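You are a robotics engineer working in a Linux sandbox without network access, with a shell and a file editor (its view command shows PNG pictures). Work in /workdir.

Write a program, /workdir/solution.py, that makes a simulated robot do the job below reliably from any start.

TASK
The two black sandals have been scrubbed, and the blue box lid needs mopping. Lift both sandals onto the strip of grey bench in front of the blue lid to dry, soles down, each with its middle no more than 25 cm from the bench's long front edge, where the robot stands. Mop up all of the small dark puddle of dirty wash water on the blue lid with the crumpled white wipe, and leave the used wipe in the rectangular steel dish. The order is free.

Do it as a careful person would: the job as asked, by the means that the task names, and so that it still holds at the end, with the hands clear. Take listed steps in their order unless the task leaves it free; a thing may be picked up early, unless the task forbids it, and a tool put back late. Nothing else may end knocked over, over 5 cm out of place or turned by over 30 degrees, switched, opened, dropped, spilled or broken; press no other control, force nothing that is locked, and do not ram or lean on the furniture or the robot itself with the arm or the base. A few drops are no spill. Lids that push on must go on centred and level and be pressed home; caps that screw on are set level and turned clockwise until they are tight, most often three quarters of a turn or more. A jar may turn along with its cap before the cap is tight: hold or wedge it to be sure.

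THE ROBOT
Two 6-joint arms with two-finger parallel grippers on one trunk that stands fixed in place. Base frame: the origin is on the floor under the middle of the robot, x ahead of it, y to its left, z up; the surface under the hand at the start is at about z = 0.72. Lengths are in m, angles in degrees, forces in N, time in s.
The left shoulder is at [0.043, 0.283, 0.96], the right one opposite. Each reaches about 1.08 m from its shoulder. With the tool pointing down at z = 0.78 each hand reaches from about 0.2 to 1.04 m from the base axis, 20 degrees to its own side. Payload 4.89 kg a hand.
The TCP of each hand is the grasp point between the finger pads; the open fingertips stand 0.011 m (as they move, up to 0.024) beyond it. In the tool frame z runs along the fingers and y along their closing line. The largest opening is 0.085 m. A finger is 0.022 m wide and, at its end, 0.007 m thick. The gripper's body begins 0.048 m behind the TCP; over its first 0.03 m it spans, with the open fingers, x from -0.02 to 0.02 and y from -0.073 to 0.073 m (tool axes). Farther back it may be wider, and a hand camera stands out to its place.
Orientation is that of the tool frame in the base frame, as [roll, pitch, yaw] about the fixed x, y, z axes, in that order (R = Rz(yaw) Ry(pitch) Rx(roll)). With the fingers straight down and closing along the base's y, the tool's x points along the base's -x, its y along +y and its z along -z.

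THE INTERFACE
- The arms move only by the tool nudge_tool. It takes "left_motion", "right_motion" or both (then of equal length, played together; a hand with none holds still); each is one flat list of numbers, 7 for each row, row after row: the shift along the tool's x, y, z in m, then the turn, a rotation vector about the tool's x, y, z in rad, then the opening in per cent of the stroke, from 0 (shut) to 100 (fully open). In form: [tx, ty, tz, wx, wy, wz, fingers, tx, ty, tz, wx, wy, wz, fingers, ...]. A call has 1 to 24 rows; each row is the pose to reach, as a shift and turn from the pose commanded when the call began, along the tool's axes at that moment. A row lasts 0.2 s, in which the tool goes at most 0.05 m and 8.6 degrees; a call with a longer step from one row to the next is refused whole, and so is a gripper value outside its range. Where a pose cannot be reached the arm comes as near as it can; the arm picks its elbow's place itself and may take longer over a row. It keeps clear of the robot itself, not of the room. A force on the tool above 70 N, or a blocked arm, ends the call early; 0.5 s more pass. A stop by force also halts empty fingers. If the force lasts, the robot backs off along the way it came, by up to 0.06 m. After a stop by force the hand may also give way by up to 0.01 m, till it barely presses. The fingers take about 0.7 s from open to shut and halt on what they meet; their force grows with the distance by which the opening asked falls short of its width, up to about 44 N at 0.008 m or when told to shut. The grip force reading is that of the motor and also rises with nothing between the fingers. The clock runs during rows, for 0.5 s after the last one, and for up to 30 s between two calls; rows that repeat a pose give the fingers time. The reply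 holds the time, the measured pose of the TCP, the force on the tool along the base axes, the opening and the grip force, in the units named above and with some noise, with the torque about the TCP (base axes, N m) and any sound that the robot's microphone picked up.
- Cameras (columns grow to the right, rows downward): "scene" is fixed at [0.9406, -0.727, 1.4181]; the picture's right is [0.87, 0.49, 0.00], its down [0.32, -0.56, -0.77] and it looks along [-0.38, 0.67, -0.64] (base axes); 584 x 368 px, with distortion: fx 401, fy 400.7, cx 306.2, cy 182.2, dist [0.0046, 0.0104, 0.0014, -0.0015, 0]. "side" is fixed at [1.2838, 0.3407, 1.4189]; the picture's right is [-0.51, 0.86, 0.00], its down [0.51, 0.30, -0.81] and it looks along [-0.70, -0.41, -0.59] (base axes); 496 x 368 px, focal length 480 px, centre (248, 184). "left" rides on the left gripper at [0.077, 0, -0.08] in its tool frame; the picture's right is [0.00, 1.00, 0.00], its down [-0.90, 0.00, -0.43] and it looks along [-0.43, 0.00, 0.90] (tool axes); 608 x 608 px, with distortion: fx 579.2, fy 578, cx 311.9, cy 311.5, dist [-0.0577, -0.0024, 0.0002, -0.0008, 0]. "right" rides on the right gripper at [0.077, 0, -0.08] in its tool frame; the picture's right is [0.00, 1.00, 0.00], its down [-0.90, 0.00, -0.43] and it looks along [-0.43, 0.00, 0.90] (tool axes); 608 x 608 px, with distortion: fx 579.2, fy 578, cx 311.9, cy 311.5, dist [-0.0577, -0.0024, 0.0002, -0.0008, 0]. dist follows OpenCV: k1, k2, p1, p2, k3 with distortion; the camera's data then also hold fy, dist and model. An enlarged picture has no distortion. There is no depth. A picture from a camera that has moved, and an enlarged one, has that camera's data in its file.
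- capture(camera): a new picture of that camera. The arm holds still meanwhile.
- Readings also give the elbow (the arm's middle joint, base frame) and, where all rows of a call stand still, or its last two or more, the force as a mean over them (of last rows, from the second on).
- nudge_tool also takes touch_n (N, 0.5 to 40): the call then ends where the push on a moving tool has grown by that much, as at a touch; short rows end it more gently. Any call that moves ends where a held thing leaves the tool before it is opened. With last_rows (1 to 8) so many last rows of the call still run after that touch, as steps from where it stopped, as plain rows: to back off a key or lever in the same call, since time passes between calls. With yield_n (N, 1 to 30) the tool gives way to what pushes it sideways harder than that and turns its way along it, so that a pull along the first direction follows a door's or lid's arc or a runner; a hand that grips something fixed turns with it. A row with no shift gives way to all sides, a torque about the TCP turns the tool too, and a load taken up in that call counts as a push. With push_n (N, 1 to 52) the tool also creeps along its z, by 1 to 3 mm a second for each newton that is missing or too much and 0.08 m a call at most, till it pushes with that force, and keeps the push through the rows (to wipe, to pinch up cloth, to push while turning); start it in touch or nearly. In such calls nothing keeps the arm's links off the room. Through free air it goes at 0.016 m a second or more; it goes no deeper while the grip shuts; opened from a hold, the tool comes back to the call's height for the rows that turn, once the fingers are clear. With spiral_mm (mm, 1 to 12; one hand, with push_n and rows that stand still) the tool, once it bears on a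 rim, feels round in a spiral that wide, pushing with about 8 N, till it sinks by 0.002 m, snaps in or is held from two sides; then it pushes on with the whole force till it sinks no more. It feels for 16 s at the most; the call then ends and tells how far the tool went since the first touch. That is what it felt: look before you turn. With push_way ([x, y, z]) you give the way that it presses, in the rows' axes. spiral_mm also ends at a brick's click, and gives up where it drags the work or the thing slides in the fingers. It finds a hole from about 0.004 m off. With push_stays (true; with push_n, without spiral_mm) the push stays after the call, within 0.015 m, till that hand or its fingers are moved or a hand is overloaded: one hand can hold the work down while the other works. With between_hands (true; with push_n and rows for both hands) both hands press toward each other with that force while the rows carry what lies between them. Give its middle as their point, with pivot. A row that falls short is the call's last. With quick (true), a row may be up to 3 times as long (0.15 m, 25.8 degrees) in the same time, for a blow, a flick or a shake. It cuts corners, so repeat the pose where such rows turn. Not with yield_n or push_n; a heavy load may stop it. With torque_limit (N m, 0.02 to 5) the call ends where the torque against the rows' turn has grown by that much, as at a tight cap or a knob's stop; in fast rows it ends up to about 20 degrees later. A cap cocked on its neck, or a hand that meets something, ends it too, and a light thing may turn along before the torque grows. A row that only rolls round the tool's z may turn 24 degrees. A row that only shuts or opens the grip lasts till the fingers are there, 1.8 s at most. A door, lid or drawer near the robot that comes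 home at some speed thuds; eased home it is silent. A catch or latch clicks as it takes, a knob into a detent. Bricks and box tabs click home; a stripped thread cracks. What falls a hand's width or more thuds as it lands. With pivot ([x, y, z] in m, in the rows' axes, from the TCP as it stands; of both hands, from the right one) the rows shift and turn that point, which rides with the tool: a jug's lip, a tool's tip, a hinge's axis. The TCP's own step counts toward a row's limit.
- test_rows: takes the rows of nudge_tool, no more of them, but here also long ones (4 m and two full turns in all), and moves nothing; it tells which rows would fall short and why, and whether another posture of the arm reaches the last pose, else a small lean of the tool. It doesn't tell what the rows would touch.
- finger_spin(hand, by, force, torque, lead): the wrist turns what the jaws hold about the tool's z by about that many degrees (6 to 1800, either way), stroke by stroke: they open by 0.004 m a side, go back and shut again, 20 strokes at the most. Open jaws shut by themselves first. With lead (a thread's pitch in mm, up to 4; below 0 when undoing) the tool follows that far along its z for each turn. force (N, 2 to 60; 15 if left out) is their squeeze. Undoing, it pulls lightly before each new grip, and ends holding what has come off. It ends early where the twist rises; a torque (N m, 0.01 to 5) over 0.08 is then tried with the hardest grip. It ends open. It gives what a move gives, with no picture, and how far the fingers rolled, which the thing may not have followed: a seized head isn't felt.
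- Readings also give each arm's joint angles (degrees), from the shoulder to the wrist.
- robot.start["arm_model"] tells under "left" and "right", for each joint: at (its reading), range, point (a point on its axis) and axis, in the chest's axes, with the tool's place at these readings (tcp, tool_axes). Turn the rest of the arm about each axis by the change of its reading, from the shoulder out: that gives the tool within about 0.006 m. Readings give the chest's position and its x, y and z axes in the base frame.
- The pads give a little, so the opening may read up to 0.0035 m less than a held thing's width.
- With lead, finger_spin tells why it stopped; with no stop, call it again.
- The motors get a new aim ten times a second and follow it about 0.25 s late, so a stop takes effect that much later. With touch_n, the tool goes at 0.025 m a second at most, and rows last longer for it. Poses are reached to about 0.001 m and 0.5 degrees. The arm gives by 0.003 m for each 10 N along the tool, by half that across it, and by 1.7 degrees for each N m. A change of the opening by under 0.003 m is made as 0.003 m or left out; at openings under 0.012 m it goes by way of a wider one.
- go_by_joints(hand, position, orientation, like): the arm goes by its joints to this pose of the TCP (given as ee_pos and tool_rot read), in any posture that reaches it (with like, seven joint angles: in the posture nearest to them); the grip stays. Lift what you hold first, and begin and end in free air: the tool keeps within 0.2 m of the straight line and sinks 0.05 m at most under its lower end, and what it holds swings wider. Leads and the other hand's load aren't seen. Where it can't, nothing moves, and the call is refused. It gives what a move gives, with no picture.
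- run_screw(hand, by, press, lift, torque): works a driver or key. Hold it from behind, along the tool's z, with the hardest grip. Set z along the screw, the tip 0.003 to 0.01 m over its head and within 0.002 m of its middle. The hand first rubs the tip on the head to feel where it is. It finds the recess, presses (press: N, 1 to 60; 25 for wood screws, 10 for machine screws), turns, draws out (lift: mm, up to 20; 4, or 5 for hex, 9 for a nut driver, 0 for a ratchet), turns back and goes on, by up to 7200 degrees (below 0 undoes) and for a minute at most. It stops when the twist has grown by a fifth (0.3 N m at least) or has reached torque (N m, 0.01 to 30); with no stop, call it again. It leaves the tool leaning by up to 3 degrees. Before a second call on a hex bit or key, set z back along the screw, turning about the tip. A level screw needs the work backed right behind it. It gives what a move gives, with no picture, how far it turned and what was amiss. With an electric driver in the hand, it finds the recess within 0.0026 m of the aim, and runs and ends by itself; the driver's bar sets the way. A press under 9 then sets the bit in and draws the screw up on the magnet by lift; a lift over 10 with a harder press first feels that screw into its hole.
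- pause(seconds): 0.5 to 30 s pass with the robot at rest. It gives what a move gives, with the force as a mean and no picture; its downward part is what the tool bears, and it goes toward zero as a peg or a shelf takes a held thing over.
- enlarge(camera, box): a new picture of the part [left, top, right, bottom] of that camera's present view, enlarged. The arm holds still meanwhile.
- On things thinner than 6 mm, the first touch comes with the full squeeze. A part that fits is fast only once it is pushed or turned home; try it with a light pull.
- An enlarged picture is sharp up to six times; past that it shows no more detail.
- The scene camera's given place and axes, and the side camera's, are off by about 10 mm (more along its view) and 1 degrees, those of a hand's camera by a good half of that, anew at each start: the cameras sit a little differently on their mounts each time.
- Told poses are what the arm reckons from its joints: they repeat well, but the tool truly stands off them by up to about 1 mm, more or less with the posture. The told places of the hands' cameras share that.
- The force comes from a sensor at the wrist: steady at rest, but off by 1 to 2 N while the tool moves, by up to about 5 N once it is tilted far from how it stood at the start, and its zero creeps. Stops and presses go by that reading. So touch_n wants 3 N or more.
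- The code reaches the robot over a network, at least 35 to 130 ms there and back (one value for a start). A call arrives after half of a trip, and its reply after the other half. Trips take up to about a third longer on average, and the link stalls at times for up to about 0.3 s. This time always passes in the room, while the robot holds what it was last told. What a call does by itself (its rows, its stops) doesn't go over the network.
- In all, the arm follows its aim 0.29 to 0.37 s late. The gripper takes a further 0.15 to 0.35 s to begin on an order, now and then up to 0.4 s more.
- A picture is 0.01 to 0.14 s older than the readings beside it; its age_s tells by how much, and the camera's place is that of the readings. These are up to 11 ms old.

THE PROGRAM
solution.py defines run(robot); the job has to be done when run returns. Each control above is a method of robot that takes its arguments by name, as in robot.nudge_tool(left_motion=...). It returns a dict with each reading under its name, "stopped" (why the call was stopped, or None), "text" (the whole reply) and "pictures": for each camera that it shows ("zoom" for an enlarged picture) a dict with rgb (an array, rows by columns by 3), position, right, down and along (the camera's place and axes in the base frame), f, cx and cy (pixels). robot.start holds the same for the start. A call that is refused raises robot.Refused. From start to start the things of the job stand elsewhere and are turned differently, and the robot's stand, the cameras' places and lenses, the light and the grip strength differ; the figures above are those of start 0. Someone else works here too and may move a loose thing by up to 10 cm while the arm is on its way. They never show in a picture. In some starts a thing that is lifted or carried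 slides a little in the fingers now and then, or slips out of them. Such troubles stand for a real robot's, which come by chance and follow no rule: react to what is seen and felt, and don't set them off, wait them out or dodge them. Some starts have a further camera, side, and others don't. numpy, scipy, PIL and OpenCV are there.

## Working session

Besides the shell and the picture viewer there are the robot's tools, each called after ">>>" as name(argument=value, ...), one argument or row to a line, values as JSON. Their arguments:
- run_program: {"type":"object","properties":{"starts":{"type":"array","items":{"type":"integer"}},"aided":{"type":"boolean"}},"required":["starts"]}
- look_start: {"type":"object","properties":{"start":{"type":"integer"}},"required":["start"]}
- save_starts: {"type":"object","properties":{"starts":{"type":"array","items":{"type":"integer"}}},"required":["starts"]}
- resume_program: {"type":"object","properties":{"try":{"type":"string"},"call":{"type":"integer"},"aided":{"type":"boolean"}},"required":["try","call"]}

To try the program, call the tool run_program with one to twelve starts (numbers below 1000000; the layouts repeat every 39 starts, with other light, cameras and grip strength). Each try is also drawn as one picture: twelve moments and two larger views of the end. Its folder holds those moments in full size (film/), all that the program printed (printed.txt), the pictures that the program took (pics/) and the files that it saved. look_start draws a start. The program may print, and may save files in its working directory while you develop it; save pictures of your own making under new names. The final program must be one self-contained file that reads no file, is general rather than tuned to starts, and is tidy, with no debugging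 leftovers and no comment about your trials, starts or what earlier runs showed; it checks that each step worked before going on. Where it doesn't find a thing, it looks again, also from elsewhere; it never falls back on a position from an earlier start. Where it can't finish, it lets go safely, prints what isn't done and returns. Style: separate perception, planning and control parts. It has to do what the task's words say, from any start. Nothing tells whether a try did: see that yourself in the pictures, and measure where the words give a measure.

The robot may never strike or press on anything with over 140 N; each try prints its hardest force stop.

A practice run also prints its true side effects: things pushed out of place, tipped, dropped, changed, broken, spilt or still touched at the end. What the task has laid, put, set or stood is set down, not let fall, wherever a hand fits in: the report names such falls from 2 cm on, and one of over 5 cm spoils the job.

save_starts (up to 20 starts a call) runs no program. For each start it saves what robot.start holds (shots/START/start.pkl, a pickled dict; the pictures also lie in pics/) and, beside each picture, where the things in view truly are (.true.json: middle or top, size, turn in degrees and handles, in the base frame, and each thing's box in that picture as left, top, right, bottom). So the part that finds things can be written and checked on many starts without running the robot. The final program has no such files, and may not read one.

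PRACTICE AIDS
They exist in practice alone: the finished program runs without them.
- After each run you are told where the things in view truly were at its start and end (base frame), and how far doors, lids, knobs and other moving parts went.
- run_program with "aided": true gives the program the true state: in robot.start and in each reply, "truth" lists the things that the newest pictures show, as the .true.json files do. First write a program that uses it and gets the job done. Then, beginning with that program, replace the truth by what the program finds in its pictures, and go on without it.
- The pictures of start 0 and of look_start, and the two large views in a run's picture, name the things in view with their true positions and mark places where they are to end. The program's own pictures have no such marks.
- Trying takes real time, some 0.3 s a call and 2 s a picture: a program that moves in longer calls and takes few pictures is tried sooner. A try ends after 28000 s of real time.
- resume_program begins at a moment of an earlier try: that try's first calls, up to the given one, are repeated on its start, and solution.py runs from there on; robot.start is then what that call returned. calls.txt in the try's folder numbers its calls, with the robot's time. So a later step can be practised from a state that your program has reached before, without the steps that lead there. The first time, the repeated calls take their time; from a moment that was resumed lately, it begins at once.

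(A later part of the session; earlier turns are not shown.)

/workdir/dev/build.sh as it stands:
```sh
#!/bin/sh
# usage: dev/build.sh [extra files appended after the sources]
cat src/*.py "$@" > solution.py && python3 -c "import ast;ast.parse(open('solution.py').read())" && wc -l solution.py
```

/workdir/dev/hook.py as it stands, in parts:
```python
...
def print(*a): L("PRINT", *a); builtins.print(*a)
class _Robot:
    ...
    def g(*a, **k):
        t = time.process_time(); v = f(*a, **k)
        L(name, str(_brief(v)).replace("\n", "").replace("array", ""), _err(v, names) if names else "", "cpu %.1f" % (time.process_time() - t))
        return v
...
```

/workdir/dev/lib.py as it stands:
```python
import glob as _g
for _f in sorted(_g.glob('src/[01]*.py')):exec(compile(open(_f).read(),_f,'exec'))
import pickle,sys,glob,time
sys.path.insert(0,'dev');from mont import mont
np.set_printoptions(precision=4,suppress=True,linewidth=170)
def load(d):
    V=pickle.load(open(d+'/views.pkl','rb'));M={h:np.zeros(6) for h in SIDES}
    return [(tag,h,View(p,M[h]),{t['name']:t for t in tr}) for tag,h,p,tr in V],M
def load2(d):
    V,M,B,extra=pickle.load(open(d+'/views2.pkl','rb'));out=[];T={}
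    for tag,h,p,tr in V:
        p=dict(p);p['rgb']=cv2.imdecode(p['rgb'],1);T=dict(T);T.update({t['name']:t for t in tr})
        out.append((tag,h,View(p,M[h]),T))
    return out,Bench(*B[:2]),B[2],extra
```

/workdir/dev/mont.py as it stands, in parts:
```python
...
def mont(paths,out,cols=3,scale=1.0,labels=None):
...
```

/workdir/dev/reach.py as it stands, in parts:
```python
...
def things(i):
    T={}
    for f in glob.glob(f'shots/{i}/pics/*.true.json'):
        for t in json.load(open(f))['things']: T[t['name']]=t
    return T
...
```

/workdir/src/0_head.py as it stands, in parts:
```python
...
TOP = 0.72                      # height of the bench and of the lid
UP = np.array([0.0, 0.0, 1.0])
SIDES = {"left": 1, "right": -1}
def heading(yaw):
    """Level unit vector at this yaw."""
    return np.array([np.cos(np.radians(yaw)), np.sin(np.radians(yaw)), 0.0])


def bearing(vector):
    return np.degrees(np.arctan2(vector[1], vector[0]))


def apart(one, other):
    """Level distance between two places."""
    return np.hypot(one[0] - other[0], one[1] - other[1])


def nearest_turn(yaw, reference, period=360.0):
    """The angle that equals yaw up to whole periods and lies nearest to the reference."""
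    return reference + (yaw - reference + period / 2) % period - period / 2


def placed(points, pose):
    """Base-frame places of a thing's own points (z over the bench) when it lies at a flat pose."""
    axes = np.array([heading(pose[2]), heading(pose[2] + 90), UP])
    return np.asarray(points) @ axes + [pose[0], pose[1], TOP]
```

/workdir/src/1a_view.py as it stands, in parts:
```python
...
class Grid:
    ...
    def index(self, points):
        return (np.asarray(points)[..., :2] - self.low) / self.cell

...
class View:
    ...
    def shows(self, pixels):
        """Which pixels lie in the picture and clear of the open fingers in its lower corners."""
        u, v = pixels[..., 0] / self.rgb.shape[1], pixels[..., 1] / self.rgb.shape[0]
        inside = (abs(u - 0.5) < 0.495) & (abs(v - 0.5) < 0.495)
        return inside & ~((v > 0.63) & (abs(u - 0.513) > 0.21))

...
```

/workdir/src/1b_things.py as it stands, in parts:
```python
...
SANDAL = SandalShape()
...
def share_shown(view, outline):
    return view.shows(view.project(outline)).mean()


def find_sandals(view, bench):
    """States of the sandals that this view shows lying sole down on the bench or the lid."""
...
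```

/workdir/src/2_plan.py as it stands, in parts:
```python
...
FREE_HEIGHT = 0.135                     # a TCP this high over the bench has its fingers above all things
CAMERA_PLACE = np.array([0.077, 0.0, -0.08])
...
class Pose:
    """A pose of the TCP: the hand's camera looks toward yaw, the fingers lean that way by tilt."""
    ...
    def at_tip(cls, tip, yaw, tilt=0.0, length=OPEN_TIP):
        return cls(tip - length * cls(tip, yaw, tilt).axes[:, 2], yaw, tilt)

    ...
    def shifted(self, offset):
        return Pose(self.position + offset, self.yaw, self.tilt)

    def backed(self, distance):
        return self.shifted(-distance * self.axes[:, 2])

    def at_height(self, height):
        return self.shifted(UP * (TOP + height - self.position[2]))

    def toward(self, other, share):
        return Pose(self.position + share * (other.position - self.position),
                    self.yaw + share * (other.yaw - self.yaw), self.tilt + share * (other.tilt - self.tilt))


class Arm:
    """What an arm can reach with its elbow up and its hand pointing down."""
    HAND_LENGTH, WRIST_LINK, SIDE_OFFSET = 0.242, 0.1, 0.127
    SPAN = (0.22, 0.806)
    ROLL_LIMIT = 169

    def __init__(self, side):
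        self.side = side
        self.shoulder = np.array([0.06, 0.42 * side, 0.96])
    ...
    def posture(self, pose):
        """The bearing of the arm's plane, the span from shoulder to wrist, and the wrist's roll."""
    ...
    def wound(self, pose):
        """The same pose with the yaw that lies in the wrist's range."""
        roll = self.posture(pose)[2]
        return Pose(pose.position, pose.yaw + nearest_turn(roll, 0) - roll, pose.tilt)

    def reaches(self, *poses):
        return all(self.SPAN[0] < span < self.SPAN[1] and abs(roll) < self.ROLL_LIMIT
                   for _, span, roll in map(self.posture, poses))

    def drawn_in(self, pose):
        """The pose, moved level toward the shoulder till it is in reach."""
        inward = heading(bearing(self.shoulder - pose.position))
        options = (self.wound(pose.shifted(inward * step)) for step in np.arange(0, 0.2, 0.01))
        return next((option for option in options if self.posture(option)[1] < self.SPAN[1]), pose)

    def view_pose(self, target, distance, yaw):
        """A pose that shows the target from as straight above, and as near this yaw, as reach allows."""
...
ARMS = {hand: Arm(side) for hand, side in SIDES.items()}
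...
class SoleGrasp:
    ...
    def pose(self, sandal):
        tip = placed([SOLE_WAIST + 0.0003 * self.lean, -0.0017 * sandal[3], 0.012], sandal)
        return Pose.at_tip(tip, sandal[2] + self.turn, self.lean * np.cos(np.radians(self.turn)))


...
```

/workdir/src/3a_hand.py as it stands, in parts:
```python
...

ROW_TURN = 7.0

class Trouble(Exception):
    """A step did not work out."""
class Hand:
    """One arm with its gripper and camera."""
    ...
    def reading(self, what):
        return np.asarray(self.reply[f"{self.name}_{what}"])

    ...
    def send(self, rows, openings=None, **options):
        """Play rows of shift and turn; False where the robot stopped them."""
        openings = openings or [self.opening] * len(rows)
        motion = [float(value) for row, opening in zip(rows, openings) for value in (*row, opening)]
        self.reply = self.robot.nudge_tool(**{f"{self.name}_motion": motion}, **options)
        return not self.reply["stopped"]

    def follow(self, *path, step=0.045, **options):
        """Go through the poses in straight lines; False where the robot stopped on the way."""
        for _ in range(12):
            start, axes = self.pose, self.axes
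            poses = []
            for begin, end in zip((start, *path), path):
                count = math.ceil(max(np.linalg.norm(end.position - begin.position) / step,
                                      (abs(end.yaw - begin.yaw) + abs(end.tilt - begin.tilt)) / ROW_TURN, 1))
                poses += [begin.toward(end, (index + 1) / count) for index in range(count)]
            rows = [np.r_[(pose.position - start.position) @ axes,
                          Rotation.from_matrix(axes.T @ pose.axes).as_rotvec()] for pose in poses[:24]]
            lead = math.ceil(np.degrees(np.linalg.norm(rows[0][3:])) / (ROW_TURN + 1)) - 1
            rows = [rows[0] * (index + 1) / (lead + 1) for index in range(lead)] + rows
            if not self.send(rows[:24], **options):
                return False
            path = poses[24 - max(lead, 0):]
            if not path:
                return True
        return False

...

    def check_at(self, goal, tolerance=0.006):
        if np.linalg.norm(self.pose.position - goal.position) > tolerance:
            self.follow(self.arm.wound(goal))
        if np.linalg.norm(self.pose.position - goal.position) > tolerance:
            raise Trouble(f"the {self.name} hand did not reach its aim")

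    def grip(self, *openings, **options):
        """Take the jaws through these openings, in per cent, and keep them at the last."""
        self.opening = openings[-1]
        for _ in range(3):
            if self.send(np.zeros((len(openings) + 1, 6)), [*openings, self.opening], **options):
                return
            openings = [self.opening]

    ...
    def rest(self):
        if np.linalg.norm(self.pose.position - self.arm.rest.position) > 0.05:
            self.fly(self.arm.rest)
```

View /workdir/runs/025_start3/film.png

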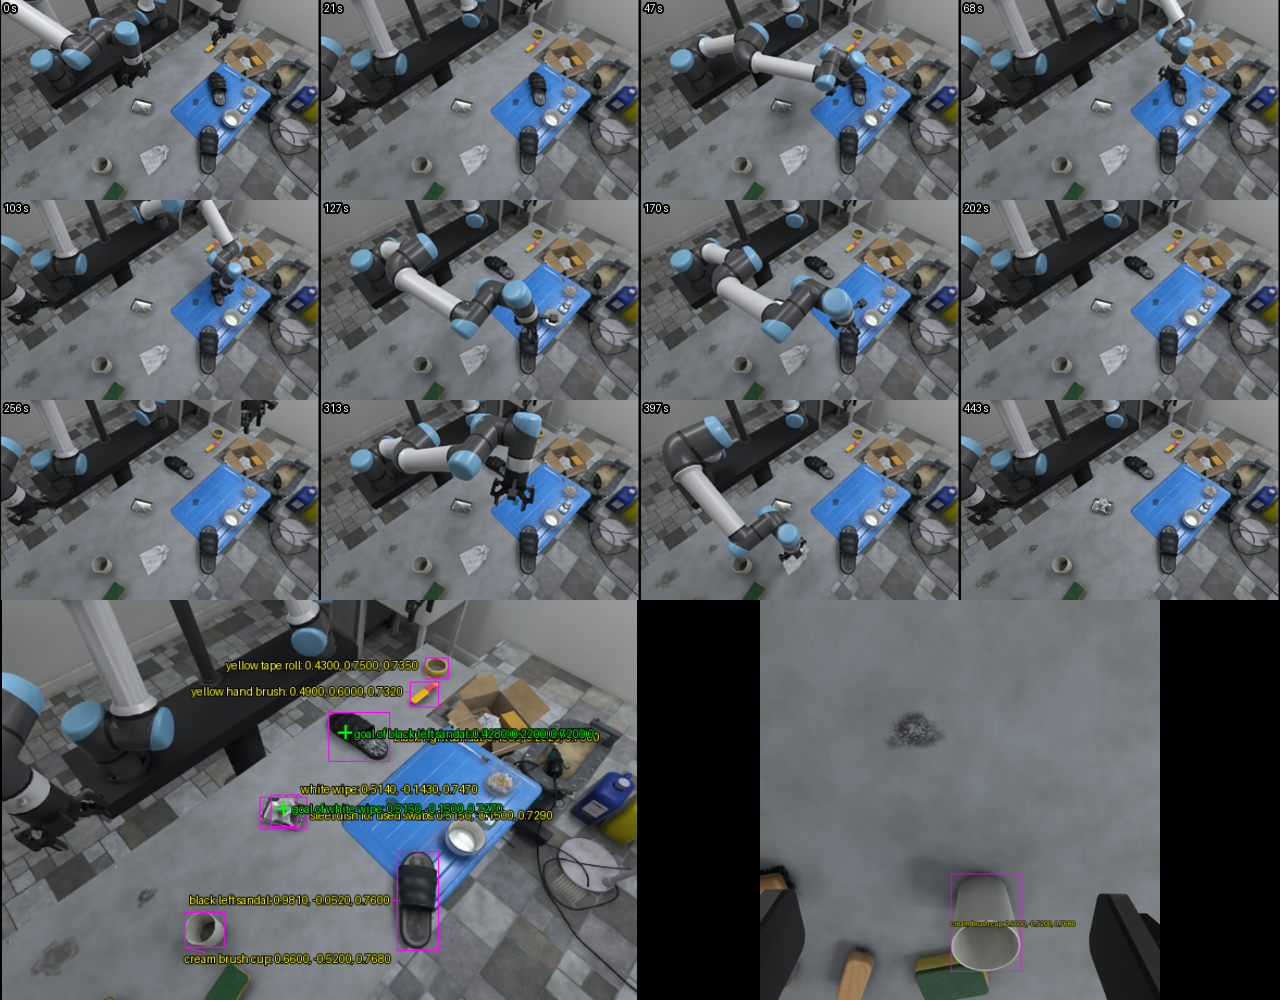

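```bash
cd /workdir && cat > /tmp/a.py <<'E'
exec(open('dev/lib.py').read())
exec(open('src/2_plan.py').read())
V,bench,cl,_=load2('runs/025_start3');ims=[]
Rc=np.array([[0,1,0],[-.903,0,-.43],[-.43,0,.903]]).T
for i,(tag,h,v,T) in enumerate(V):
    if 'sandal' not in tag:continue
    R=v.told_axes@Rc.T;p=v.picture['position']-R@CAMERA_PLACE;yaw=bearing(R[:,1])-90;tilt=np.degrees(np.arctan2(R[:,2]@heading(yaw),-R[2,2]))
    P=ARMS[h].wound(Pose(p,yaw,tilt));t=T['black left sandal'];s=np.r_[t['centre'][:2],t['yaw'],-1]
    print(i,tag[:28],h,p,round(P.yaw),round(tilt),'yz %.2f'%R[2,1],np.round(ARMS[h].posture(P),2),'share %.2f'%share_shown(v,placed(SANDAL.outline,s)),len(find_sandals(v,bench)))
    if h=='right':ims.append(v.picture['rgb'][...,::-1])
mont(ims[:6],'view/a.png',6,.45)
for d,t in((.42,0),(.55,90),(.45,180),(.55,-90)):
  for y in(-52,128):
    P=ARMS['right'].view_pose(np.array([.98,-.05]),d,y+t);print(P,ARMS['right'].posture(P))
E
python3 /tmp/a.py | sed 's/np.float64//g'
```

```text
20 look/inspect_sandal/g left [0.7901 0.2865 1.0343] -45 -25 yz -0.01 [ -5.57   0.79 -36.88] share 0.00 1
21 approach_sandal/lift_sandal/ left [0.812  0.2665 0.822 ] -44 -5 yz 0.00 [ -3.09   0.68 -41.11] share 0.00 0
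22 look/inspect_sandal/g left [0.4895 0.2517 1.035 ] 1 -25 yz 0.00 [-4.3   0.56  4.42] share 0.00 1
23 look/inspect_sandal/g right [ 0.9555 -0.0728  1.031 ] -143 -25 yz 0.00 [  10.89    0.8  -155.74] share 1.00 1
24 approach_sandal/tow_sandal/a left [0.9123 0.0289 0.8414] -25 9 yz -0.00 [-16.51   0.8   -8.11] share 0.68 0
25 look/inspect_sandal/g right [ 0.9385 -0.0555  1.0324] -128 -25 yz -0.00 [  10.75    0.8  -140.97] share 0.85 1
26 look/inspect_sandal/g right [ 0.9128 -0.0758  1.0423] -102 -21 yz 0.01 [   8.95    0.82 -112.64] share 0.82 1
27 look/survey/dry_sandals left [0.4412 0.445  1.1651] 50 -25 yz 0.01 [29.09  0.58 19.04] share 0.00 1
28 look/survey/dry_sandals left [0.4395 0.124  1.1647] 50 -25 yz -0.00 [-11.17   0.59  58.6 ] share 0.00 1
29 look/survey/dry_sandals left [0.8018 0.3702 1.1659] -85 -25 yz -0.00 [ -1.92   0.78 -82.24] share 0.00 0
30 look/survey/dry_sandals left [0.8239 0.0615 1.1654] -145 -25 yz 0.00 [ -22.45    0.8  -125.18] share 0.74 1
31 look/survey/dry_sandals right [ 0.4403 -0.1751  1.164 ] 50 -25 yz -0.00 [22.69  0.64 25.1 ] share 0.00 0
32 look/survey/dry_sandals right [ 0.4994 -0.4565  1.1634] 50 -25 yz -0.00 [-9.99  0.59 57.37] share 0.00 0
33 look/survey/dry_sandals right [ 0.7714 -0.4363  1.1639] 155 -25 yz 0.01 [ -9.36   0.64 165.84] share 0.00 0
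34 look/survey/dry_sandals right [ 0.8291 -0.144   1.1641] 170 -25 yz -0.00 [ 13.68   0.74 158.3 ] share 1.00 1
35 look/survey/dry_sandals left [0.4397 0.3954 1.1647] -50 -25 yz 0.00 [  3.16   0.57 -50.65] share 0.00 1
36 look/survey/dry_sandals left [0.4408 0.0754 1.1642] -50 -25 yz -0.00 [-31.49   0.69 -16.69] share 0.00 1
37 look/survey/dry_sandals left [0.7684 0.4026 1.1647] 175 -25 yz 0.00 [ 11.29   0.63 165.23] share 0.00 0
38 look/survey/dry_sandals left [0.4505 0.4195 1.1647] 0 -25 yz -0.00 [ 14.88   0.6  -13.55] share 0.00 1
39 look/survey/dry_sandals left [0.4515 0.0998 1.1649] 0 -25 yz 0.00 [-20.5    0.67  18.67] share 0.00 1
40 look/survey/dry_sandals left [0.784  0.3744 1.1644] -120 -25 yz -0.00 [  -0.56    0.7  -121.95] share 0.00 0
41 look/survey/dry_sandals left [0.8222 0.0633 1.1642] -150 -25 yz 0.00 [ -21.97    0.79 -130.7 ] share 0.76 1
42 look/survey/dry_sandals right [ 0.4511 -0.1997  1.1632] 0 -25 yz -0.01 [10.49  0.64 -9.43] share 0.00 0
43 look/survey/dry_sandals right [ 0.5106 -0.4814  1.1646] 0 -25 yz -0.00 [-19.53   0.65  17.83] share 0.00 0
44 look/survey/dry_sandals right [ 0.785  -0.4234  1.1638] 120 -25 yz 0.01 [ -3.55   0.7  126.12] share 0.00 0
45 look/survey/dry_sandals right [ 0.8369 -0.1271  1.1658] 135 -25 yz -0.00 [ 18.26   0.8  119.12] share 0.69 1
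46 look/survey/dry_sandals left [0.44   0.4445 1.1654] 50 -25 yz 0.01 [29.12  0.58 19.03] share 0.00 1
47 look/survey/dry_sandals left [0.439  0.1241 1.1652] 50 -25 yz -0.00 [-11.26   0.59  58.56] share 0.00 1
48 look/survey/dry_sandals left [0.8021 0.3703 1.1652] -85 -25 yz -0.00 [ -1.89   0.78 -82.43] share 0.00 0
49 look/survey/dry_sandals left [0.8239 0.0614 1.1658] -145 -25 yz 0.00 [ -22.42    0.8  -124.95] share 0.73 1
50 look/survey/dry_sandals right [ 0.4409 -0.1755  1.1627] 50 -25 yz -0.00 [22.57  0.64 25.06] share 0.00 0
51 look/survey/dry_sandals right [ 0.5005 -0.455   1.1656] 50 -25 yz -0.00 [-9.5   0.6  56.83] share 0.00 0
52 look/survey/dry_sandals right [ 0.7719 -0.436   1.1648] 155 -25 yz -0.00 [ -9.36   0.64 165.97] share 0.00 0
53 look/survey/dry_sandals right [ 0.8276 -0.1445  1.1647] 170 -25 yz 0.00 [ 13.74   0.73 158.16] share 1.00 1
Pose(position=array([ 0.9543, -0.0701,  1.035 ]), yaw=(-142.0), tilt=-25) ((10.962128963097767), (0.8029982629286729), (-155.17749023522703))
Pose(position=array([ 0.9543, -0.0701,  1.035 ]), yaw=(-142.0), tilt=-25) ((10.962128963097767), (0.8029982629286729), (-155.17749023522703))
Pose(position=array([ 0.8262, -0.1702,  1.1212]), yaw=(38.0), tilt=5) ((8.2372280850921), (0.7828120791873745), (29.668729628114306))
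Pose(position=array([ 0.7862, -0.0262,  1.1212]), yaw=(-7.0), tilt=5) ((20.30309577086552), (0.8029194063450511), (-27.21415757518372))
Pose(position=array([ 0.8661, -0.139 ,  1.035 ]), yaw=(38.0), tilt=5) ((9.99179383615252), (0.7872367154058494), (27.917736268841395))
Pose(position=array([ 0.8366, -0.0324,  1.035 ]), yaw=(-7.0), tilt=5) ((18.721407338503283), (0.8027197355773187), (-25.636098888605147))
Pose(position=array([ 0.7862, -0.0262,  1.1212]), yaw=(-7.0), tilt=5) ((20.30309577086552), (0.8029194063450511), (-27.21415757518372))
Pose(position=array([ 0.8262, -0.1702,  1.1212]), yaw=(38.0), tilt=5) ((8.2372280850921), (0.7828120791873745), (29.668729628114306))
```

View /workdir/view/a.png

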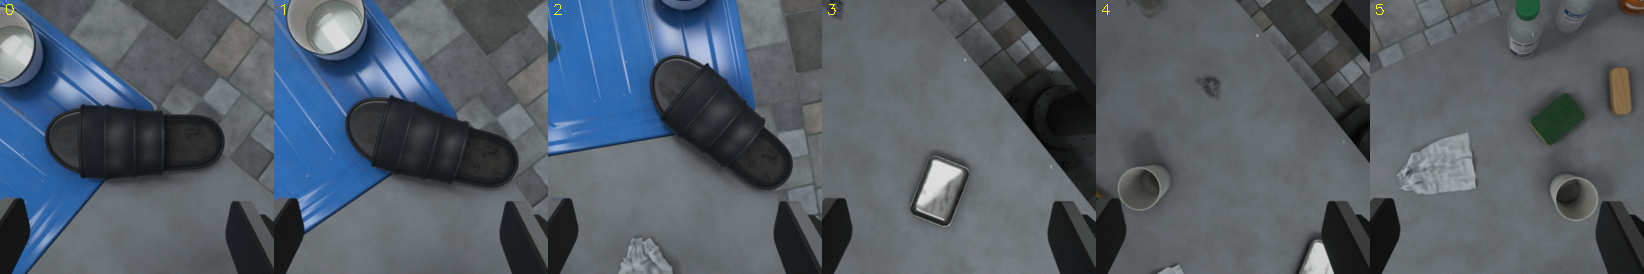

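```bash
cd /workdir && python3 - <<'E'
p='src/2_plan.py';s=open(p).read()
s=s.replace("options = (self.wound(pose.shifted(inward * step)) for step in np.arange(0, 0.2, 0.01))","options = (pose.shifted(inward * step) for step in np.arange(0, 0.3, 0.005))")
open(p,'w').write(s)
p='src/3a_hand.py';s=open(p).read()
a=s.index("    def follow(");b=s.index("    def check_at(")
s=s[:a]+'''    def follow(self, *path, step=0.048, **options):
        """Go through the poses in straight lines; False where the robot stopped on the way."""
        for _ in range(12):
            start, axes = self.pose, self.axes
            poses = subdivided((start, *path), step, ROW_TURN)
            rows = [np.r_[(pose.position - start.position) @ axes,
                          Rotation.from_matrix(axes.T @ pose.axes).as_rotvec()] for pose in poses[:20]]
            lead = math.ceil(np.degrees(np.linalg.norm(rows[0][3:])) / (ROW_TURN + 0.5))
            rows = [rows[0] * index / lead for index in range(1, lead)] + rows
            if not self.send(rows[:24], **options):
                return False
            path = poses[20:]
            if not path:
                return True
        return False

    def fly(self, goal):
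        """Go to a pose by way of the free air over the things."""
        goal = self.arm.wound(goal)
        rises = [pose.at_height(FREE_HEIGHT) for pose in (self.pose, goal) if pose.position[2] < TOP + FREE_HEIGHT]
        way = subdivided((self.pose, *rises, goal), 0.042, ROW_TURN - 0.5)
        if not self.follow(*map(self.arm.drawn_in, way)):
            raise Trouble(f"the {self.name} hand was stopped on its way")

'''+s[b:]
s=s.replace("ROW_TURN = 7.0","ROW_TURN = 7.8")
open(p,'w').write(s)
p='src/2_plan.py';s=open(p).read()
s=s.replace('''class Arm:''','''def subdivided(path, step, turn):
    """The poses after the first of a path, with so many between them that no move is over step or turn."""
    poses = []
    for begin, end in zip(path, path[1:]):
        count = math.ceil(max(np.linalg.norm(end.position - begin.position) / step,
                              np.hypot(end.yaw - begin.yaw, end.tilt - begin.tilt) / turn, 1))
        poses += [begin.toward(end, (index + 1) / count) for index in range(count)]
    return poses


class Arm:''');open(p,'w').write(s)
p='src/1a_view.py';s=open(p).read()
s=s.replace("(abs(u - 0.513) > 0.21)","(abs(u - 0.513) > 0.26)");open(p,'w').write(s)
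E
cat > dev/x6.py <<'E'


import builtins,random,os
random.seed(os.urandom(8))
_log=open('log.txt','w')
def run(robot):
    Hs={h:Hand(robot,h) for h in SIDES};last={t['name']:t for t in robot.start['truth']};H=Hs['left'];Hs['right'].rest()
    def T():
        for t in H.reply['truth']:last[t['name']]=t
        return last[name]
    def S():t=T();return np.r_[t['centre'][:2],t['yaw'],1]
    def F():return H.reading('wrist_force')
    def tf():t=T();return 't%d f%d'%(t['tilt'],1000*(t['foot_top_z'][0]-.72))
    def P(*a):builtins.print(*a,file=_log,flush=True)
    name='black left sandal'
    if abs(S()[2])>100:
      for x,lean,way in((.118,15,1),(.114,15,1),(.122,15,-1),(.118,0,1),(.118,30,-1),(.116,10,1)):
        for _ in range(2):
            s=S();g=lambda s,l:H.arm.wound(Pose.at_tip(placed([x,-.003,.012],s),s[2]+180,l))
            while not H.arm.reaches(g(s,lean),g(s,lean).backed(.08)) and lean<40:lean+=5
            p=g(s,lean);H.fly(p.backed(.08))
        H.follow(p.backed(.02));ok=H.follow(p,step=.005,touch_n=15);out='toe %d %d ok%d dz%d F%s'%(x*1e3,lean,ok,1e3*(H.pose.position[2]-p.position[2]),F().round())
        H.grip(0);out+=' w%d/%d F%s %s %s'%(H.width*1e3,H.reading('finger_force'),F().round(),tf(),((S()-s)[:3]*[1e3,1e3,1]).round())
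        goal=s+way*np.array([-.06,0,12,0]);H.follow(p.shifted(UP*.005));H.follow(g(goal,lean).shifted(UP*.005),step=.012);out+=' | w%d F%s %s'%(H.width*1e3,F().round(),tf())
        H.follow(g(goal,lean));H.grip(100);H.follow(H.pose.backed(.08));H.follow(H.arm.drawn_in(H.pose.at_height(.2)));d=S()-goal;P(out,tf(),(d[:2]*1e3).round(),round(nearest_turn(d[2],0)))
    name='black right sandal';H.fly(Pose(np.r_[S()[:2],.95],-44.))
    for i in range(36):
        lean=random.choice([0,5,10,15,20]);x=-.057+.0003*lean+random.choice([-.004,-.002,0,.002,.003]);h=random.choice([.009,.011,.013,.015]);turn=0 if i>=24 else 180
        if turn:lean=min(lean,15)
        for _ in range(2):
            s=S();p=H.arm.wound(Pose.at_tip(placed([x,-.0017,h],s),s[2]+turn,-lean if turn else lean))
            if _==0 or apart(p.backed(.07).position,H.pose.position)>.02:H.follow(p.backed(.07))
        ok=H.follow(p,step=.012);out='waist x%.1f h%d l%d turn%d | dz%d F%s'%(x*1e3,h*1e3,lean,turn,1e3*(H.pose.position[2]-p.position[2]),F().round())
        H.grip(0);H.follow(p.shifted(UP*.03),step=.01);out+=' w%d/%d | %s'%(H.width*1e3,H.reading('finger_force'),tf())
        H.follow(p.shifted(UP*.03+[-.03,0,0]),p.shifted(UP*.03),step=.015);out+=' | '+tf()
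        H.follow(p.shifted(UP*.002),step=.01);H.grip(100);H.follow(p.backed(.07),step=.025);P(out)
        if T()['tilt']>20:break
E
dev/build.sh dev/x6.py
```

```text
1449 solution.py
```

>>> run_program(
  starts=[3,8,10],
  aided=true,
)

```text
start 3: the program ran to its end; ended at 593 s after 360 calls; force stops 0; side effects: none; picture: runs/026_start3/film.png
truly, at the start (base frame, m): black right sandal middle [0.766, 0.309, 0.76], turned 136.0 degrees; bench front top [0.428, 0.22, 0.72], turned -90.0 degrees; black left sandal middle [0.98, -0.052, 0.76], turned 128.0 degrees; white wipe middle [0.809, -0.285, 0.731], its own corners [[0.805, -0.205, 0.727], [0.737, -0.35, 0.722], [0.851, -0.383, 0.72], [0.83, -0.211, 0.725]], 61% lying open; steel dish for used swabs middle [0.515, -0.15, 0.729], turned -150.0 degrees; pale blue toothbrush middle [0.77, 0.5, 0.727], turned 0.0 degrees; yellow hand brush middle [0.49, 0.6, 0.732], turned -90.0 degrees; cotton swab middle [0.918, 0.439, 0.747], turned -74.0 degrees; cotton swab middle [0.915, 0.445, 0.743], turned -99.0 degrees; cotton swab middle [0.917, 0.434, 0.741], turned -66.0 degrees; cotton swab middle [0.92, 0.444, 0.743], turned -99.0 degrees; cotton swab middle [0.921, 0.436, 0.741], turned -66.0 degrees; cotton swab middle [0.917, 0.449, 0.738], turned -112.0 degrees; cotton swab middle [0.926, 0.447, 0.746], turned -99.0 degrees; cotton swab middle [0.921, 0.43, 0.735], turned -51.0 degrees; cotton swab middle [0.925, 0.44, 0.741], turned -66.0 degrees
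truly, at the end (base frame, m): black right sandal middle [0.702, 0.351, 0.76], turned 143.0 degrees; bench front top [0.428, 0.22, 0.72], turned -90.0 degrees; black left sandal middle [0.876, -0.059, 0.76], turned 151.0 degrees; white wipe middle [0.809, -0.285, 0.731], its own corners [[0.805, -0.205, 0.727], [0.737, -0.35, 0.722], [0.851, -0.383, 0.72], [0.83, -0.211, 0.725]], 61% lying open; steel dish for used swabs middle [0.515, -0.15, 0.729], turned -150.0 degrees; cotton swab middle [0.917, 0.434, 0.74], turned -66.0 degrees; cotton swab middle [0.918, 0.439, 0.747], turned -74.0 degrees; cotton swab middle [0.921, 0.43, 0.735], turned -51.0 degrees; pale blue toothbrush middle [0.77, 0.5, 0.727], turned 0.0 degrees; steel pump dish middle [0.98, 0.292, 0.815], slid to -0.0 (shut 0.0, open 0.006); steel pump collar middle [0.98, 0.292, 0.768], turned -81.0 degrees; cotton swab middle [0.921, 0.436, 0.741], turned -66.0 degrees; cotton swab middle [0.915, 0.445, 0.743], turned -99.0 degrees; cotton swab middle [0.927, 0.425, 0.729], turned -26.0 degrees; cotton swab middle [0.925, 0.432, 0.734], turned -50.0 degrees; cotton swab middle [0.92, 0.444, 0.743], turned -99.0 degrees
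truly, parts that move: steel pump dish slides from 0 (shut) to 6 (open) mm: -0 at the start, -0 to -0 on the way, -0 at the end

start 8: the program ran to its end; ended at 489 s after 294 calls; force stops 0; side effects: none; picture: runs/026_start8/film.png
truly, at the start (base frame, m): black right sandal middle [0.716, 0.259, 0.76], turned 136.0 degrees; bench front top [0.378, 0.17, 0.72], turned -90.0 degrees; black left sandal middle [0.813, -0.058, 0.76], turned -6.0 degrees; white wipe middle [0.759, -0.335, 0.731], its own corners [[0.755, -0.255, 0.727], [0.687, -0.401, 0.722], [0.801, -0.433, 0.72], [0.78, -0.261, 0.725]], 62% lying open; steel dish for used swabs middle [0.655, -0.254, 0.729], turned 173.0 degrees; cream brush cup middle [0.61, -0.57, 0.768], turned -90.0 degrees; pale blue toothbrush middle [0.72, 0.45, 0.727], turned 0.0 degrees; sponge middle [0.75, -0.61, 0.736]; steel pump dish middle [0.93, 0.242, 0.815], slid to -0.0 (shut 0.0, open 0.006); steel pump collar middle [0.93, 0.242, 0.768], turned -81.0 degrees; cotton swab middle [0.868, 0.389, 0.747], turned -74.0 degrees; cotton swab middle [0.865, 0.395, 0.743], turned -99.0 degrees; cotton swab middle [0.867, 0.384, 0.741], turned -66.0 degrees; cotton swab middle [0.87, 0.394, 0.743], turned -99.0 degrees; cotton swab middle [0.871, 0.386, 0.741], turned -66.0 degrees; cotton swab middle [0.871, 0.38, 0.735], turned -51.0 degrees
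truly, at the end (base frame, m): black right sandal middle [0.646, 0.303, 0.76], turned 141.0 degrees; bench front top [0.378, 0.17, 0.72], turned -90.0 degrees; black left sandal middle [0.813, -0.058, 0.76], turned -6.0 degrees; white wipe middle [0.759, -0.335, 0.731], its own corners [[0.755, -0.255, 0.727], [0.687, -0.401, 0.722], [0.801, -0.433, 0.72], [0.78, -0.261, 0.725]], 62% lying open; steel dish for used swabs middle [0.655, -0.254, 0.729], turned 173.0 degrees; pale blue toothbrush middle [0.72, 0.45, 0.727], turned 0.0 degrees; cotton swab middle [0.867, 0.384, 0.74], turned -66.0 degrees; cotton swab middle [0.868, 0.389, 0.747], turned -74.0 degrees; cotton swab middle [0.871, 0.38, 0.735], turned -51.0 degrees; cotton swab middle [0.871, 0.386, 0.741], turned -66.0 degrees; cotton swab middle [0.865, 0.395, 0.743], turned -99.0 degrees; cotton swab middle [0.877, 0.375, 0.729], turned -26.0 degrees; steel pump dish middle [0.93, 0.242, 0.815], slid to -0.0 (shut 0.0, open 0.006); steel pump collar middle [0.93, 0.242, 0.768], turned -81.0 degrees; cotton swab middle [0.875, 0.382, 0.734], turned -50.0 degrees; cotton swab middle [0.87, 0.394, 0.743], turned -99.0 degrees
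truly, parts that move: steel pump dish slides from 0 (shut) to 6 (open) mm: -0 at the start, -0 to -0 on the way, -0 at the end

start 10: the program ran to its end; ended at 609 s after 366 calls; force stops 0; side effects: none; picture: runs/026_start10/film.png
truly, at the start (base frame, m): black right sandal middle [0.766, 0.31, 0.76], turned 136.0 degrees; bench front top [0.428, 0.22, 0.72], turned -90.0 degrees; black left sandal middle [0.945, 0.027, 0.76], turned -175.0 degrees; white wipe middle [0.809, -0.285, 0.731], its own corners [[0.805, -0.205, 0.727], [0.737, -0.35, 0.722], [0.851, -0.383, 0.72], [0.83, -0.211, 0.725]], 61% lying open; steel dish for used swabs middle [0.476, -0.358, 0.729], turned 73.0 degrees; pale blue toothbrush middle [0.77, 0.5, 0.727], turned 0.0 degrees; yellow hand brush middle [0.49, 0.6, 0.732], turned -90.0 degrees; steel pump dish middle [0.98, 0.292, 0.815], slid to -0.0 (shut 0.0, open 0.006); cotton swab middle [0.918, 0.439, 0.747], turned -74.0 degrees; cotton swab middle [0.917, 0.434, 0.741], turned -66.0 degrees; cotton swab middle [0.915, 0.446, 0.743], turned -99.0 degrees; steel pump collar middle [0.98, 0.292, 0.768], turned -81.0 degrees; cotton swab middle [0.92, 0.444, 0.743], turned -98.0 degrees; cotton swab middle [0.921, 0.436, 0.741], turned -66.0 degrees; cotton swab middle [0.921, 0.43, 0.735], turned -51.0 degrees; cotton swab middle [0.917, 0.45, 0.738], turned -112.0 degrees
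truly, at the end (base frame, m): black right sandal middle [0.674, 0.378, 0.76], turned 140.0 degrees; bench front top [0.428, 0.22, 0.72], turned -90.0 degrees; black left sandal middle [0.843, 0.045, 0.76], turned -146.0 degrees; white wipe middle [0.809, -0.285, 0.731], its own corners [[0.805, -0.205, 0.727], [0.737, -0.35, 0.722], [0.851, -0.383, 0.72], [0.83, -0.211, 0.725]], 61% lying open; steel dish for used swabs middle [0.476, -0.358, 0.729], turned 73.0 degrees; pale blue toothbrush middle [0.77, 0.5, 0.727], turned 0.0 degrees; cotton swab middle [0.917, 0.434, 0.74], turned -66.0 degrees; cotton swab middle [0.918, 0.439, 0.747], turned -74.0 degrees; cotton swab middle [0.915, 0.446, 0.743], turned -99.0 degrees; cotton swab middle [0.921, 0.43, 0.735], turned -51.0 degrees; cotton swab middle [0.921, 0.436, 0.741], turned -66.0 degrees; cotton swab middle [0.92, 0.444, 0.743], turned -99.0 degrees; cotton swab middle [0.917, 0.45, 0.738], turned -112.0 degrees; cotton swab middle [0.925, 0.432, 0.734], turned -50.0 degrees; cotton swab middle [0.927, 0.426, 0.729], turned -26.0 degrees; cotton swab middle [0.924, 0.442, 0.737], turned -112.0 degrees
truly, parts that move: steel pump dish slides from 0 (shut) to 6 (open) mm: -0 at the start, -0 to -0 on the way, -0 at the end
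```

```bash
cd /workdir; for k in 3 8 10; do echo == $k; grep toe runs/026_start$k/log.txt; grep waist runs/026_start$k/log.txt | sort -k2,2 | sed 's/waist //'; done
```

```text
== 3
toe 118 15 ok1 dz0 F[ 1. -0.  0.] w58/24 F[-0. -0.  7.] t0 f0 [ 2. -1.  0.] | w59 F[5. 1. 2.] t0 f0 t0 f0 [2. 0.] 0
toe 114 15 ok1 dz0 F[ 0. -1. -0.] w59/23 F[ 2. -1.  4.] t0 f0 [ 5. -3.  0.] | w58 F[ 2.  0. -2.] t1 f0 t0 f0 [ 6. -2.] 0
toe 122 15 ok1 dz0 F[ 1. -0.  0.] w58/24 F[ 4. -2.  4.] t0 f0 [ 1. -1.  0.] | w55 F[ 1. -1.  0.] t0 f0 t0 f0 [0. 0.] 0
toe 118 0 ok1 dz0 F[0. 0. 1.] w58/24 F[1. 2. 5.] t0 f0 [ 3. -1.  0.] | w57 F[ 1.  1. -1.] t0 f0 t0 f0 [ 3. -1.] 0
toe 118 30 ok1 dz0 F[ 2. -1. -1.] w58/24 F[ 2. -2.  4.] t0 f0 [ 3. -2. -1.] | w57 F[ 1. -2. -2.] t1 f0 t0 f0 [ 2. -3.] -1
toe 116 10 ok1 dz0 F[ 1. -0.  0.] w59/27 F[ 1. -2.  7.] t0 f0 [ 2. -1.  0.] | w58 F[ 2. -0. -1.] t0 f0 t0 f0 [ 3. -1.] 0
x-48.0 h11 l15 turn180 | dz0 F[2. 1. 4.] w59/27 | t0 f24 | t0 f27
x-48.0 h11 l15 turn180 | dz2 F[ 2. -0.  5.] w60/26 | t0 f20 | t0 f24
x-49.0 h11 l15 turn180 | dz1 F[2. 2. 3.] w59/26 | t0 f23 | t1 f24
x-49.0 h13 l15 turn180 | dz0 F[2. 0. 1.] w60/26 | t0 f22 | t1 f27
x-49.0 h9 l15 turn180 | dz0 F[0. 2. 4.] w60/26 | t1 f24 | t0 f27
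x-51.0 h15 l10 turn180 | dz0 F[1. 2. 3.] w60/28 | t8 f-3 | t8 f0
x-51.0 h9 l10 turn180 | dz0 F[0. 1. 3.] w60/25 | t1 f21 | t1 f25
x-52.0 h11 l10 turn0 | dz0 F[2. 1. 2.] w60/29 | t9 f-4 | t9 f-3
x-52.0 h15 l10 turn180 | dz0 F[1. 3. 2.] w60/25 | t0 f26 | t0 f28
x-52.5 h11 l15 turn180 | dz0 F[0. 2. 2.] w60/27 | t0 f23 | t1 f25
x-52.5 h11 l5 turn0 | dz0 F[0. 1. 1.] w60/26 | t0 f23 | t3 f17
x-52.5 h13 l5 turn180 | dz0 F[1. 1. 1.] w60/24 | t0 f26 | t1 f28
x-52.5 h15 l5 turn180 | dz1 F[2. 2. 2.] w60/23 | t0 f24 | t0 f27
x-53.0 h11 l15 turn180 | dz0 F[1. 2. 2.] w59/26 | t1 f24 | t3 f17
x-53.0 h11 l15 turn180 | dz1 F[1. 2. 2.] w60/25 | t9 f-4 | t9 f-3
x-53.0 h15 l20 turn0 | dz0 F[0. 2. 1.] w60/24 | t0 f23 | t0 f25
x-53.0 h9 l20 turn0 | dz0 F[0. 1. 1.] w60/26 | t0 f26 | t0 f27
x-53.0 h9 l20 turn0 | dz0 F[1. 2. 3.] w60/25 | t0 f24 | t0 f27
x-54.0 h11 l0 turn0 | dz1 F[ 2. -1.  4.] w61/24 | t0 f20 | t0 f25
x-54.0 h15 l0 turn0 | dz0 F[2. 2. 2.] w60/26 | t0 f25 | t0 f27
x-54.5 h11 l15 turn0 | dz0 F[0. 0. 1.] w60/23 | t0 f23 | t0 f26
x-54.5 h9 l15 turn180 | dz0 F[-1.  1.  2.] w59/27 | t1 f24 | t10 f-3
x-55.0 h11 l20 turn0 | dz0 F[-0.  1.  2.] w59/26 | t0 f25 | t0 f27
x-55.0 h13 l15 turn180 | dz1 F[2. 2. 3.] w60/24 | t0 f25 | t0 f26
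x-55.5 h11 l5 turn180 | dz0 F[0. 0. 2.] w59/26 | t1 f20 | t1 f25
x-55.5 h13 l5 turn180 | dz0 F[1. 2. 1.] w60/25 | t0 f22 | t0 f25
x-55.5 h15 l5 turn180 | dz0 F[2. 1. 2.] w60/24 | t1 f25 | t0 f27
x-55.5 h9 l5 turn0 | dz1 F[2. 2. 3.] w60/24 | t0 f25 | t0 f27
x-56.5 h9 l15 turn0 | dz1 F[2. 2. 3.] w60/25 | t0 f26 | t0 f28
x-57.5 h11 l5 turn180 | dz0 F[-0.  0.  2.] w60/24 | t0 f27 | t0 f28
x-57.5 h9 l5 turn180 | dz0 F[-0.  0.  1.] w60/25 | t1 f21 | t0 f26
x-58.0 h13 l10 turn0 | dz0 F[0. 2. 1.] w59/26 | t1 f25 | t1 f27
x-59.0 h9 l0 turn180 | dz-1 F[ 0. -0.  2.] w60/24 | t0 f28 | t0 f29
x-59.5 h13 l5 turn180 | dz0 F[1. 2. 1.] w59/26 | t0 f24 | t0 f27
x-61.0 h11 l0 turn180 | dz0 F[2. 1. 1.] w60/25 | t8 f-4 | t8 f-3
x-61.0 h15 l0 turn180 | dz0 F[0. 1. 1.] w59/27 | t0 f23 | t0 f26
== 8
x-48.0 h11 l20 turn0 | dz0 F[ 2. -1.  5.] w61/24 | t0 f23 | t0 f26
x-48.0 h13 l15 turn180 | dz0 F[ 1. -1.  2.] w60/27 | t0 f25 | t0 f27
x-49.0 h15 l15 turn180 | dz0 F[0. 1. 1.] w60/27 | t0 f23 | t1 f25
x-49.5 h13 l15 turn180 | dz0 F[1. 1. 2.] w60/26 | t0 f23 | t0 f27
x-49.5 h9 l15 turn180 | dz0 F[1. 1. 1.] w61/24 | t0 f25 | t0 f26
x-50.5 h13 l15 turn180 | dz0 F[2. 1. 2.] w60/26 | t0 f26 | t0 f27
x-51.0 h13 l15 turn180 | dz0 F[1. 1. 1.] w61/24 | t0 f28 | t4 f16
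x-51.0 h13 l20 turn0 | dz0 F[1. 1. 1.] w60/26 | t1 f24 | t1 f26
x-51.0 h9 l10 turn0 | dz0 F[1. 1. 2.] w60/26 | t0 f24 | t10 f-4
x-52.0 h9 l10 turn0 | dz0 F[1. 1. 1.] w60/25 | t1 f24 | t0 f27
x-52.5 h13 l15 turn180 | dz0 F[-0.  1.  1.] w61/23 | t0 f24 | t0 f27
x-53.0 h11 l15 turn180 | dz1 F[0. 1. 0.] w61/24 | t1 f25 | t0 f27
x-53.0 h13 l15 turn180 | dz0 F[2. 1. 1.] w60/24 | t1 f22 | t0 f25
x-54.0 h11 l0 turn0 | dz1 F[-1.  1.  6.] w61/25 | t1 f24 | t0 f27
x-54.0 h11 l10 turn180 | dz0 F[0. 1. 1.] w60/26 | t0 f25 | t0 f28
x-54.0 h13 l0 turn180 | dz0 F[0. 2. 1.] w61/23 | t8 f-3 | t9 f-3
x-54.0 h9 l10 turn180 | dz0 F[-0.  0.  1.] w60/26 | t1 f23 | t0 f26
x-55.0 h13 l0 turn180 | dz0 F[-0.  2.  1.] w61/24 | t0 f25 | t0 f27
x-55.0 h9 l0 turn0 | dz0 F[1. 1. 1.] w60/25 | t1 f21 | t0 f26
x-55.5 h9 l5 turn180 | dz0 F[1. 1. 1.] w60/25 | t0 f25 | t0 f27
x-56.0 h15 l10 turn0 | dz0 F[2. 2. 1.] w60/27 | t0 f26 | t0 f28
x-56.5 h11 l15 turn180 | dz0 F[0. 1. 0.] w61/24 | t0 f25 | t0 f27
x-56.5 h15 l15 turn180 | dz0 F[0. 1. 1.] w60/25 | t0 f23 | t0 f27
x-56.5 h15 l15 turn180 | dz1 F[1. 1. 2.] w60/27 | t0 f24 | t0 f27
x-57.0 h11 l0 turn0 | dz0 F[-1.  0.  0.] w60/26 | t0 f26 | t2 f21
x-57.0 h11 l0 turn180 | dz0 F[0. 2. 1.] w60/26 | t0 f23 | t0 f27
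x-57.0 h11 l0 turn180 | dz0 F[1. 1. 1.] w60/24 | t0 f26 | t0 f28
x-57.0 h13 l0 turn180 | dz0 F[-0.  0. -0.] w60/26 | t0 f23 | t0 f26
x-57.0 h13 l0 turn180 | dz0 F[-1.  1. -0.] w60/26 | t1 f25 | t1 f26
x-57.0 h9 l0 turn0 | dz0 F[-0.  0. -0.] w60/24 | t0 f24 | t0 f26
x-57.5 h11 l5 turn0 | dz0 F[-0.  0. -0.] w60/26 | t0 f23 | t0 f26
x-57.5 h15 l5 turn180 | dz0 F[1. 1. 1.] w60/27 | t0 f22 | t0 f26
x-57.5 h9 l5 turn0 | dz0 F[0. 1. 1.] w61/23 | t0 f25 | t0 f26
x-58.0 h13 l10 turn180 | dz0 F[1. 2. 2.] w60/26 | t0 f26 | t0 f28
x-61.0 h11 l0 turn0 | dz0 F[1. 1. 1.] w60/26 | t0 f25 | t0 f27
x-61.0 h9 l0 turn180 | dz0 F[-1.  1.  1.] w60/26 | t0 f25 | t1 f27
== 10
toe 118 15 ok1 dz0 F[0. 1. 1.] w53/40 F[-3.  4. 10.] t0 f0 [4. 1. 0.] | w53 F[5. 1. 4.] t0 f0 t0 f0 [4. 3.] 0
toe 114 15 ok1 dz0 F[0. 1. 1.] w55/39 F[-0.  0.  7.] t0 f0 [4. 1. 0.] | w55 F[ 1.  1. -1.] t1 f0 t0 f0 [3. 2.] 0
toe 122 15 ok1 dz0 F[0. 1. 0.] w49/37 F[-2.  3.  6.] t0 f0 [2. 7. 3.] | w48 F[ 0.  1. -0.] t1 f0 t0 f0 [2. 7.] 4
toe 118 0 ok1 dz0 F[ 0. -0.  0.] w53/40 F[0. 0. 4.] t0 f0 [2. 3. 1.] | w52 F[ 0.  0. -2.] t1 f0 t0 f0 [3. 2.] 0
toe 118 30 ok1 dz0 F[1. 2. 0.] w53/39 F[2. 3. 5.] t0 f0 [3. 3. 0.] | w52 F[ 0.  2. -0.] t1 f0 t0 f0 [5. 1.] 0
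toe 116 10 ok1 dz0 F[1. 1. 1.] w54/39 F[-1.  0.  8.] t0 f0 [2. 2. 1.] | w54 F[1. 2. 0.] t0 f0 t0 f0 [1. 3.] 1
x-48.0 h15 l15 turn180 | dz2 F[2. 0. 3.] w57/39 | t1 f23 | t0 f28
x-49.0 h13 l15 turn180 | dz0 F[ 0. -0.  1.] w57/39 | t0 f23 | t0 f26
x-49.5 h13 l15 turn180 | dz0 F[1. 0. 1.] w57/38 | t1 f22 | t0 f27
x-50.5 h13 l15 turn0 | dz0 F[1. 1. 0.] w57/39 | t0 f24 | t0 f26
x-50.5 h9 l15 turn0 | dz0 F[0. 1. 1.] w57/38 | t1 f23 | t1 f25
x-51.0 h11 l10 turn0 | dz0 F[-0. -1.  1.] w57/39 | t1 f24 | t1 f26
x-51.0 h13 l10 turn180 | dz0 F[1. 1. 1.] w56/39 | t0 f23 | t0 f28
x-51.0 h13 l15 turn180 | dz0 F[-1. -0.  0.] w57/38 | t1 f23 | t1 f26
x-51.0 h15 l10 turn180 | dz0 F[0. 0. 0.] w57/39 | t1 f21 | t0 f27
x-51.0 h9 l15 turn180 | dz0 F[1. 1. 1.] w57/38 | t0 f25 | t0 f27
x-52.0 h13 l10 turn180 | dz0 F[-1. -0.  1.] w57/38 | t1 f22 | t1 f25
x-52.0 h15 l10 turn180 | dz0 F[ 1.  1. -0.] w56/40 | t1 f24 | t0 f27
x-52.5 h9 l5 turn0 | dz0 F[0. 1. 0.] w57/38 | t0 f22 | t0 f26
x-53.0 h15 l15 turn180 | dz1 F[1. 2. 2.] w56/41 | t0 f27 | t1 f28
x-53.5 h11 l5 turn180 | dz0 F[0. 0. 1.] w56/41 | t0 f29 | t0 f29
x-54.0 h9 l0 turn0 | dz0 F[1. 1. 2.] w56/39 | t1 f25 | t1 f28
x-54.0 h9 l10 turn180 | dz0 F[-0.  0.  0.] w56/40 | t0 f26 | t0 f27
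x-54.5 h11 l15 turn180 | dz0 F[ 1. -0.  0.] w56/40 | t0 f23 | t0 f26
x-54.5 h9 l15 turn0 | dz0 F[1. 1. 1.] w57/38 | t0 f23 | t1 f27
x-54.5 h9 l15 turn0 | dz1 F[1. 1. 0.] w56/40 | t0 f25 | t1 f27
x-54.5 h9 l15 turn180 | dz0 F[1. 0. 0.] w57/35 | t0 f23 | t0 f26
x-55.0 h11 l0 turn180 | dz0 F[ 1. -0.  1.] w56/40 | t0 f26 | t2 f24
x-55.0 h15 l15 turn180 | dz0 F[-1. -0. -0.] w56/39 | t0 f23 | t0 f26
x-55.0 h15 l20 turn0 | dz0 F[-0. -1. -0.] w56/39 | t0 f25 | t0 f27
x-55.5 h9 l5 turn180 | dz0 F[0. 0. 0.] w56/39 | t1 f22 | t1 f26
x-56.0 h13 l10 turn180 | dz0 F[-0.  0. -0.] w56/40 | t1 f22 | t1 f26
x-56.0 h15 l10 turn180 | dz0 F[-0. -0.  0.] w57/37 | t0 f23 | t0 f27
x-56.0 h9 l10 turn0 | dz0 F[1. 1. 0.] w56/42 | t1 f25 | t1 f28
x-57.0 h11 l0 turn180 | dz0 F[0. 0. 0.] w56/39 | t0 f23 | t1 f26
x-57.5 h11 l5 turn0 | dz0 F[1. 0. 1.] w56/40 | t0 f28 | t0 f28
x-57.5 h11 l5 turn180 | dz0 F[0. 0. 1.] w56/41 | t1 f28 | t1 f28
x-57.5 h9 l5 turn180 | dz0 F[1. 2. 2.] w57/37 | t1 f28 | t1 f29
x-58.0 h13 l10 turn180 | dz0 F[0. 0. 1.] w56/40 | t0 f25 | t0 f27
x-59.0 h9 l0 turn0 | dz0 F[ 0. -0. -0.] w56/41 | t0 f27 | t0 f28
x-59.5 h9 l5 turn180 | dz0 F[1. 1. 1.] w56/37 | t0 f26 | t0 f28
x-61.0 h9 l0 turn0 | dz0 F[ 0.  0. -0.] w56/39 | t0 f26 | t0 f28
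```

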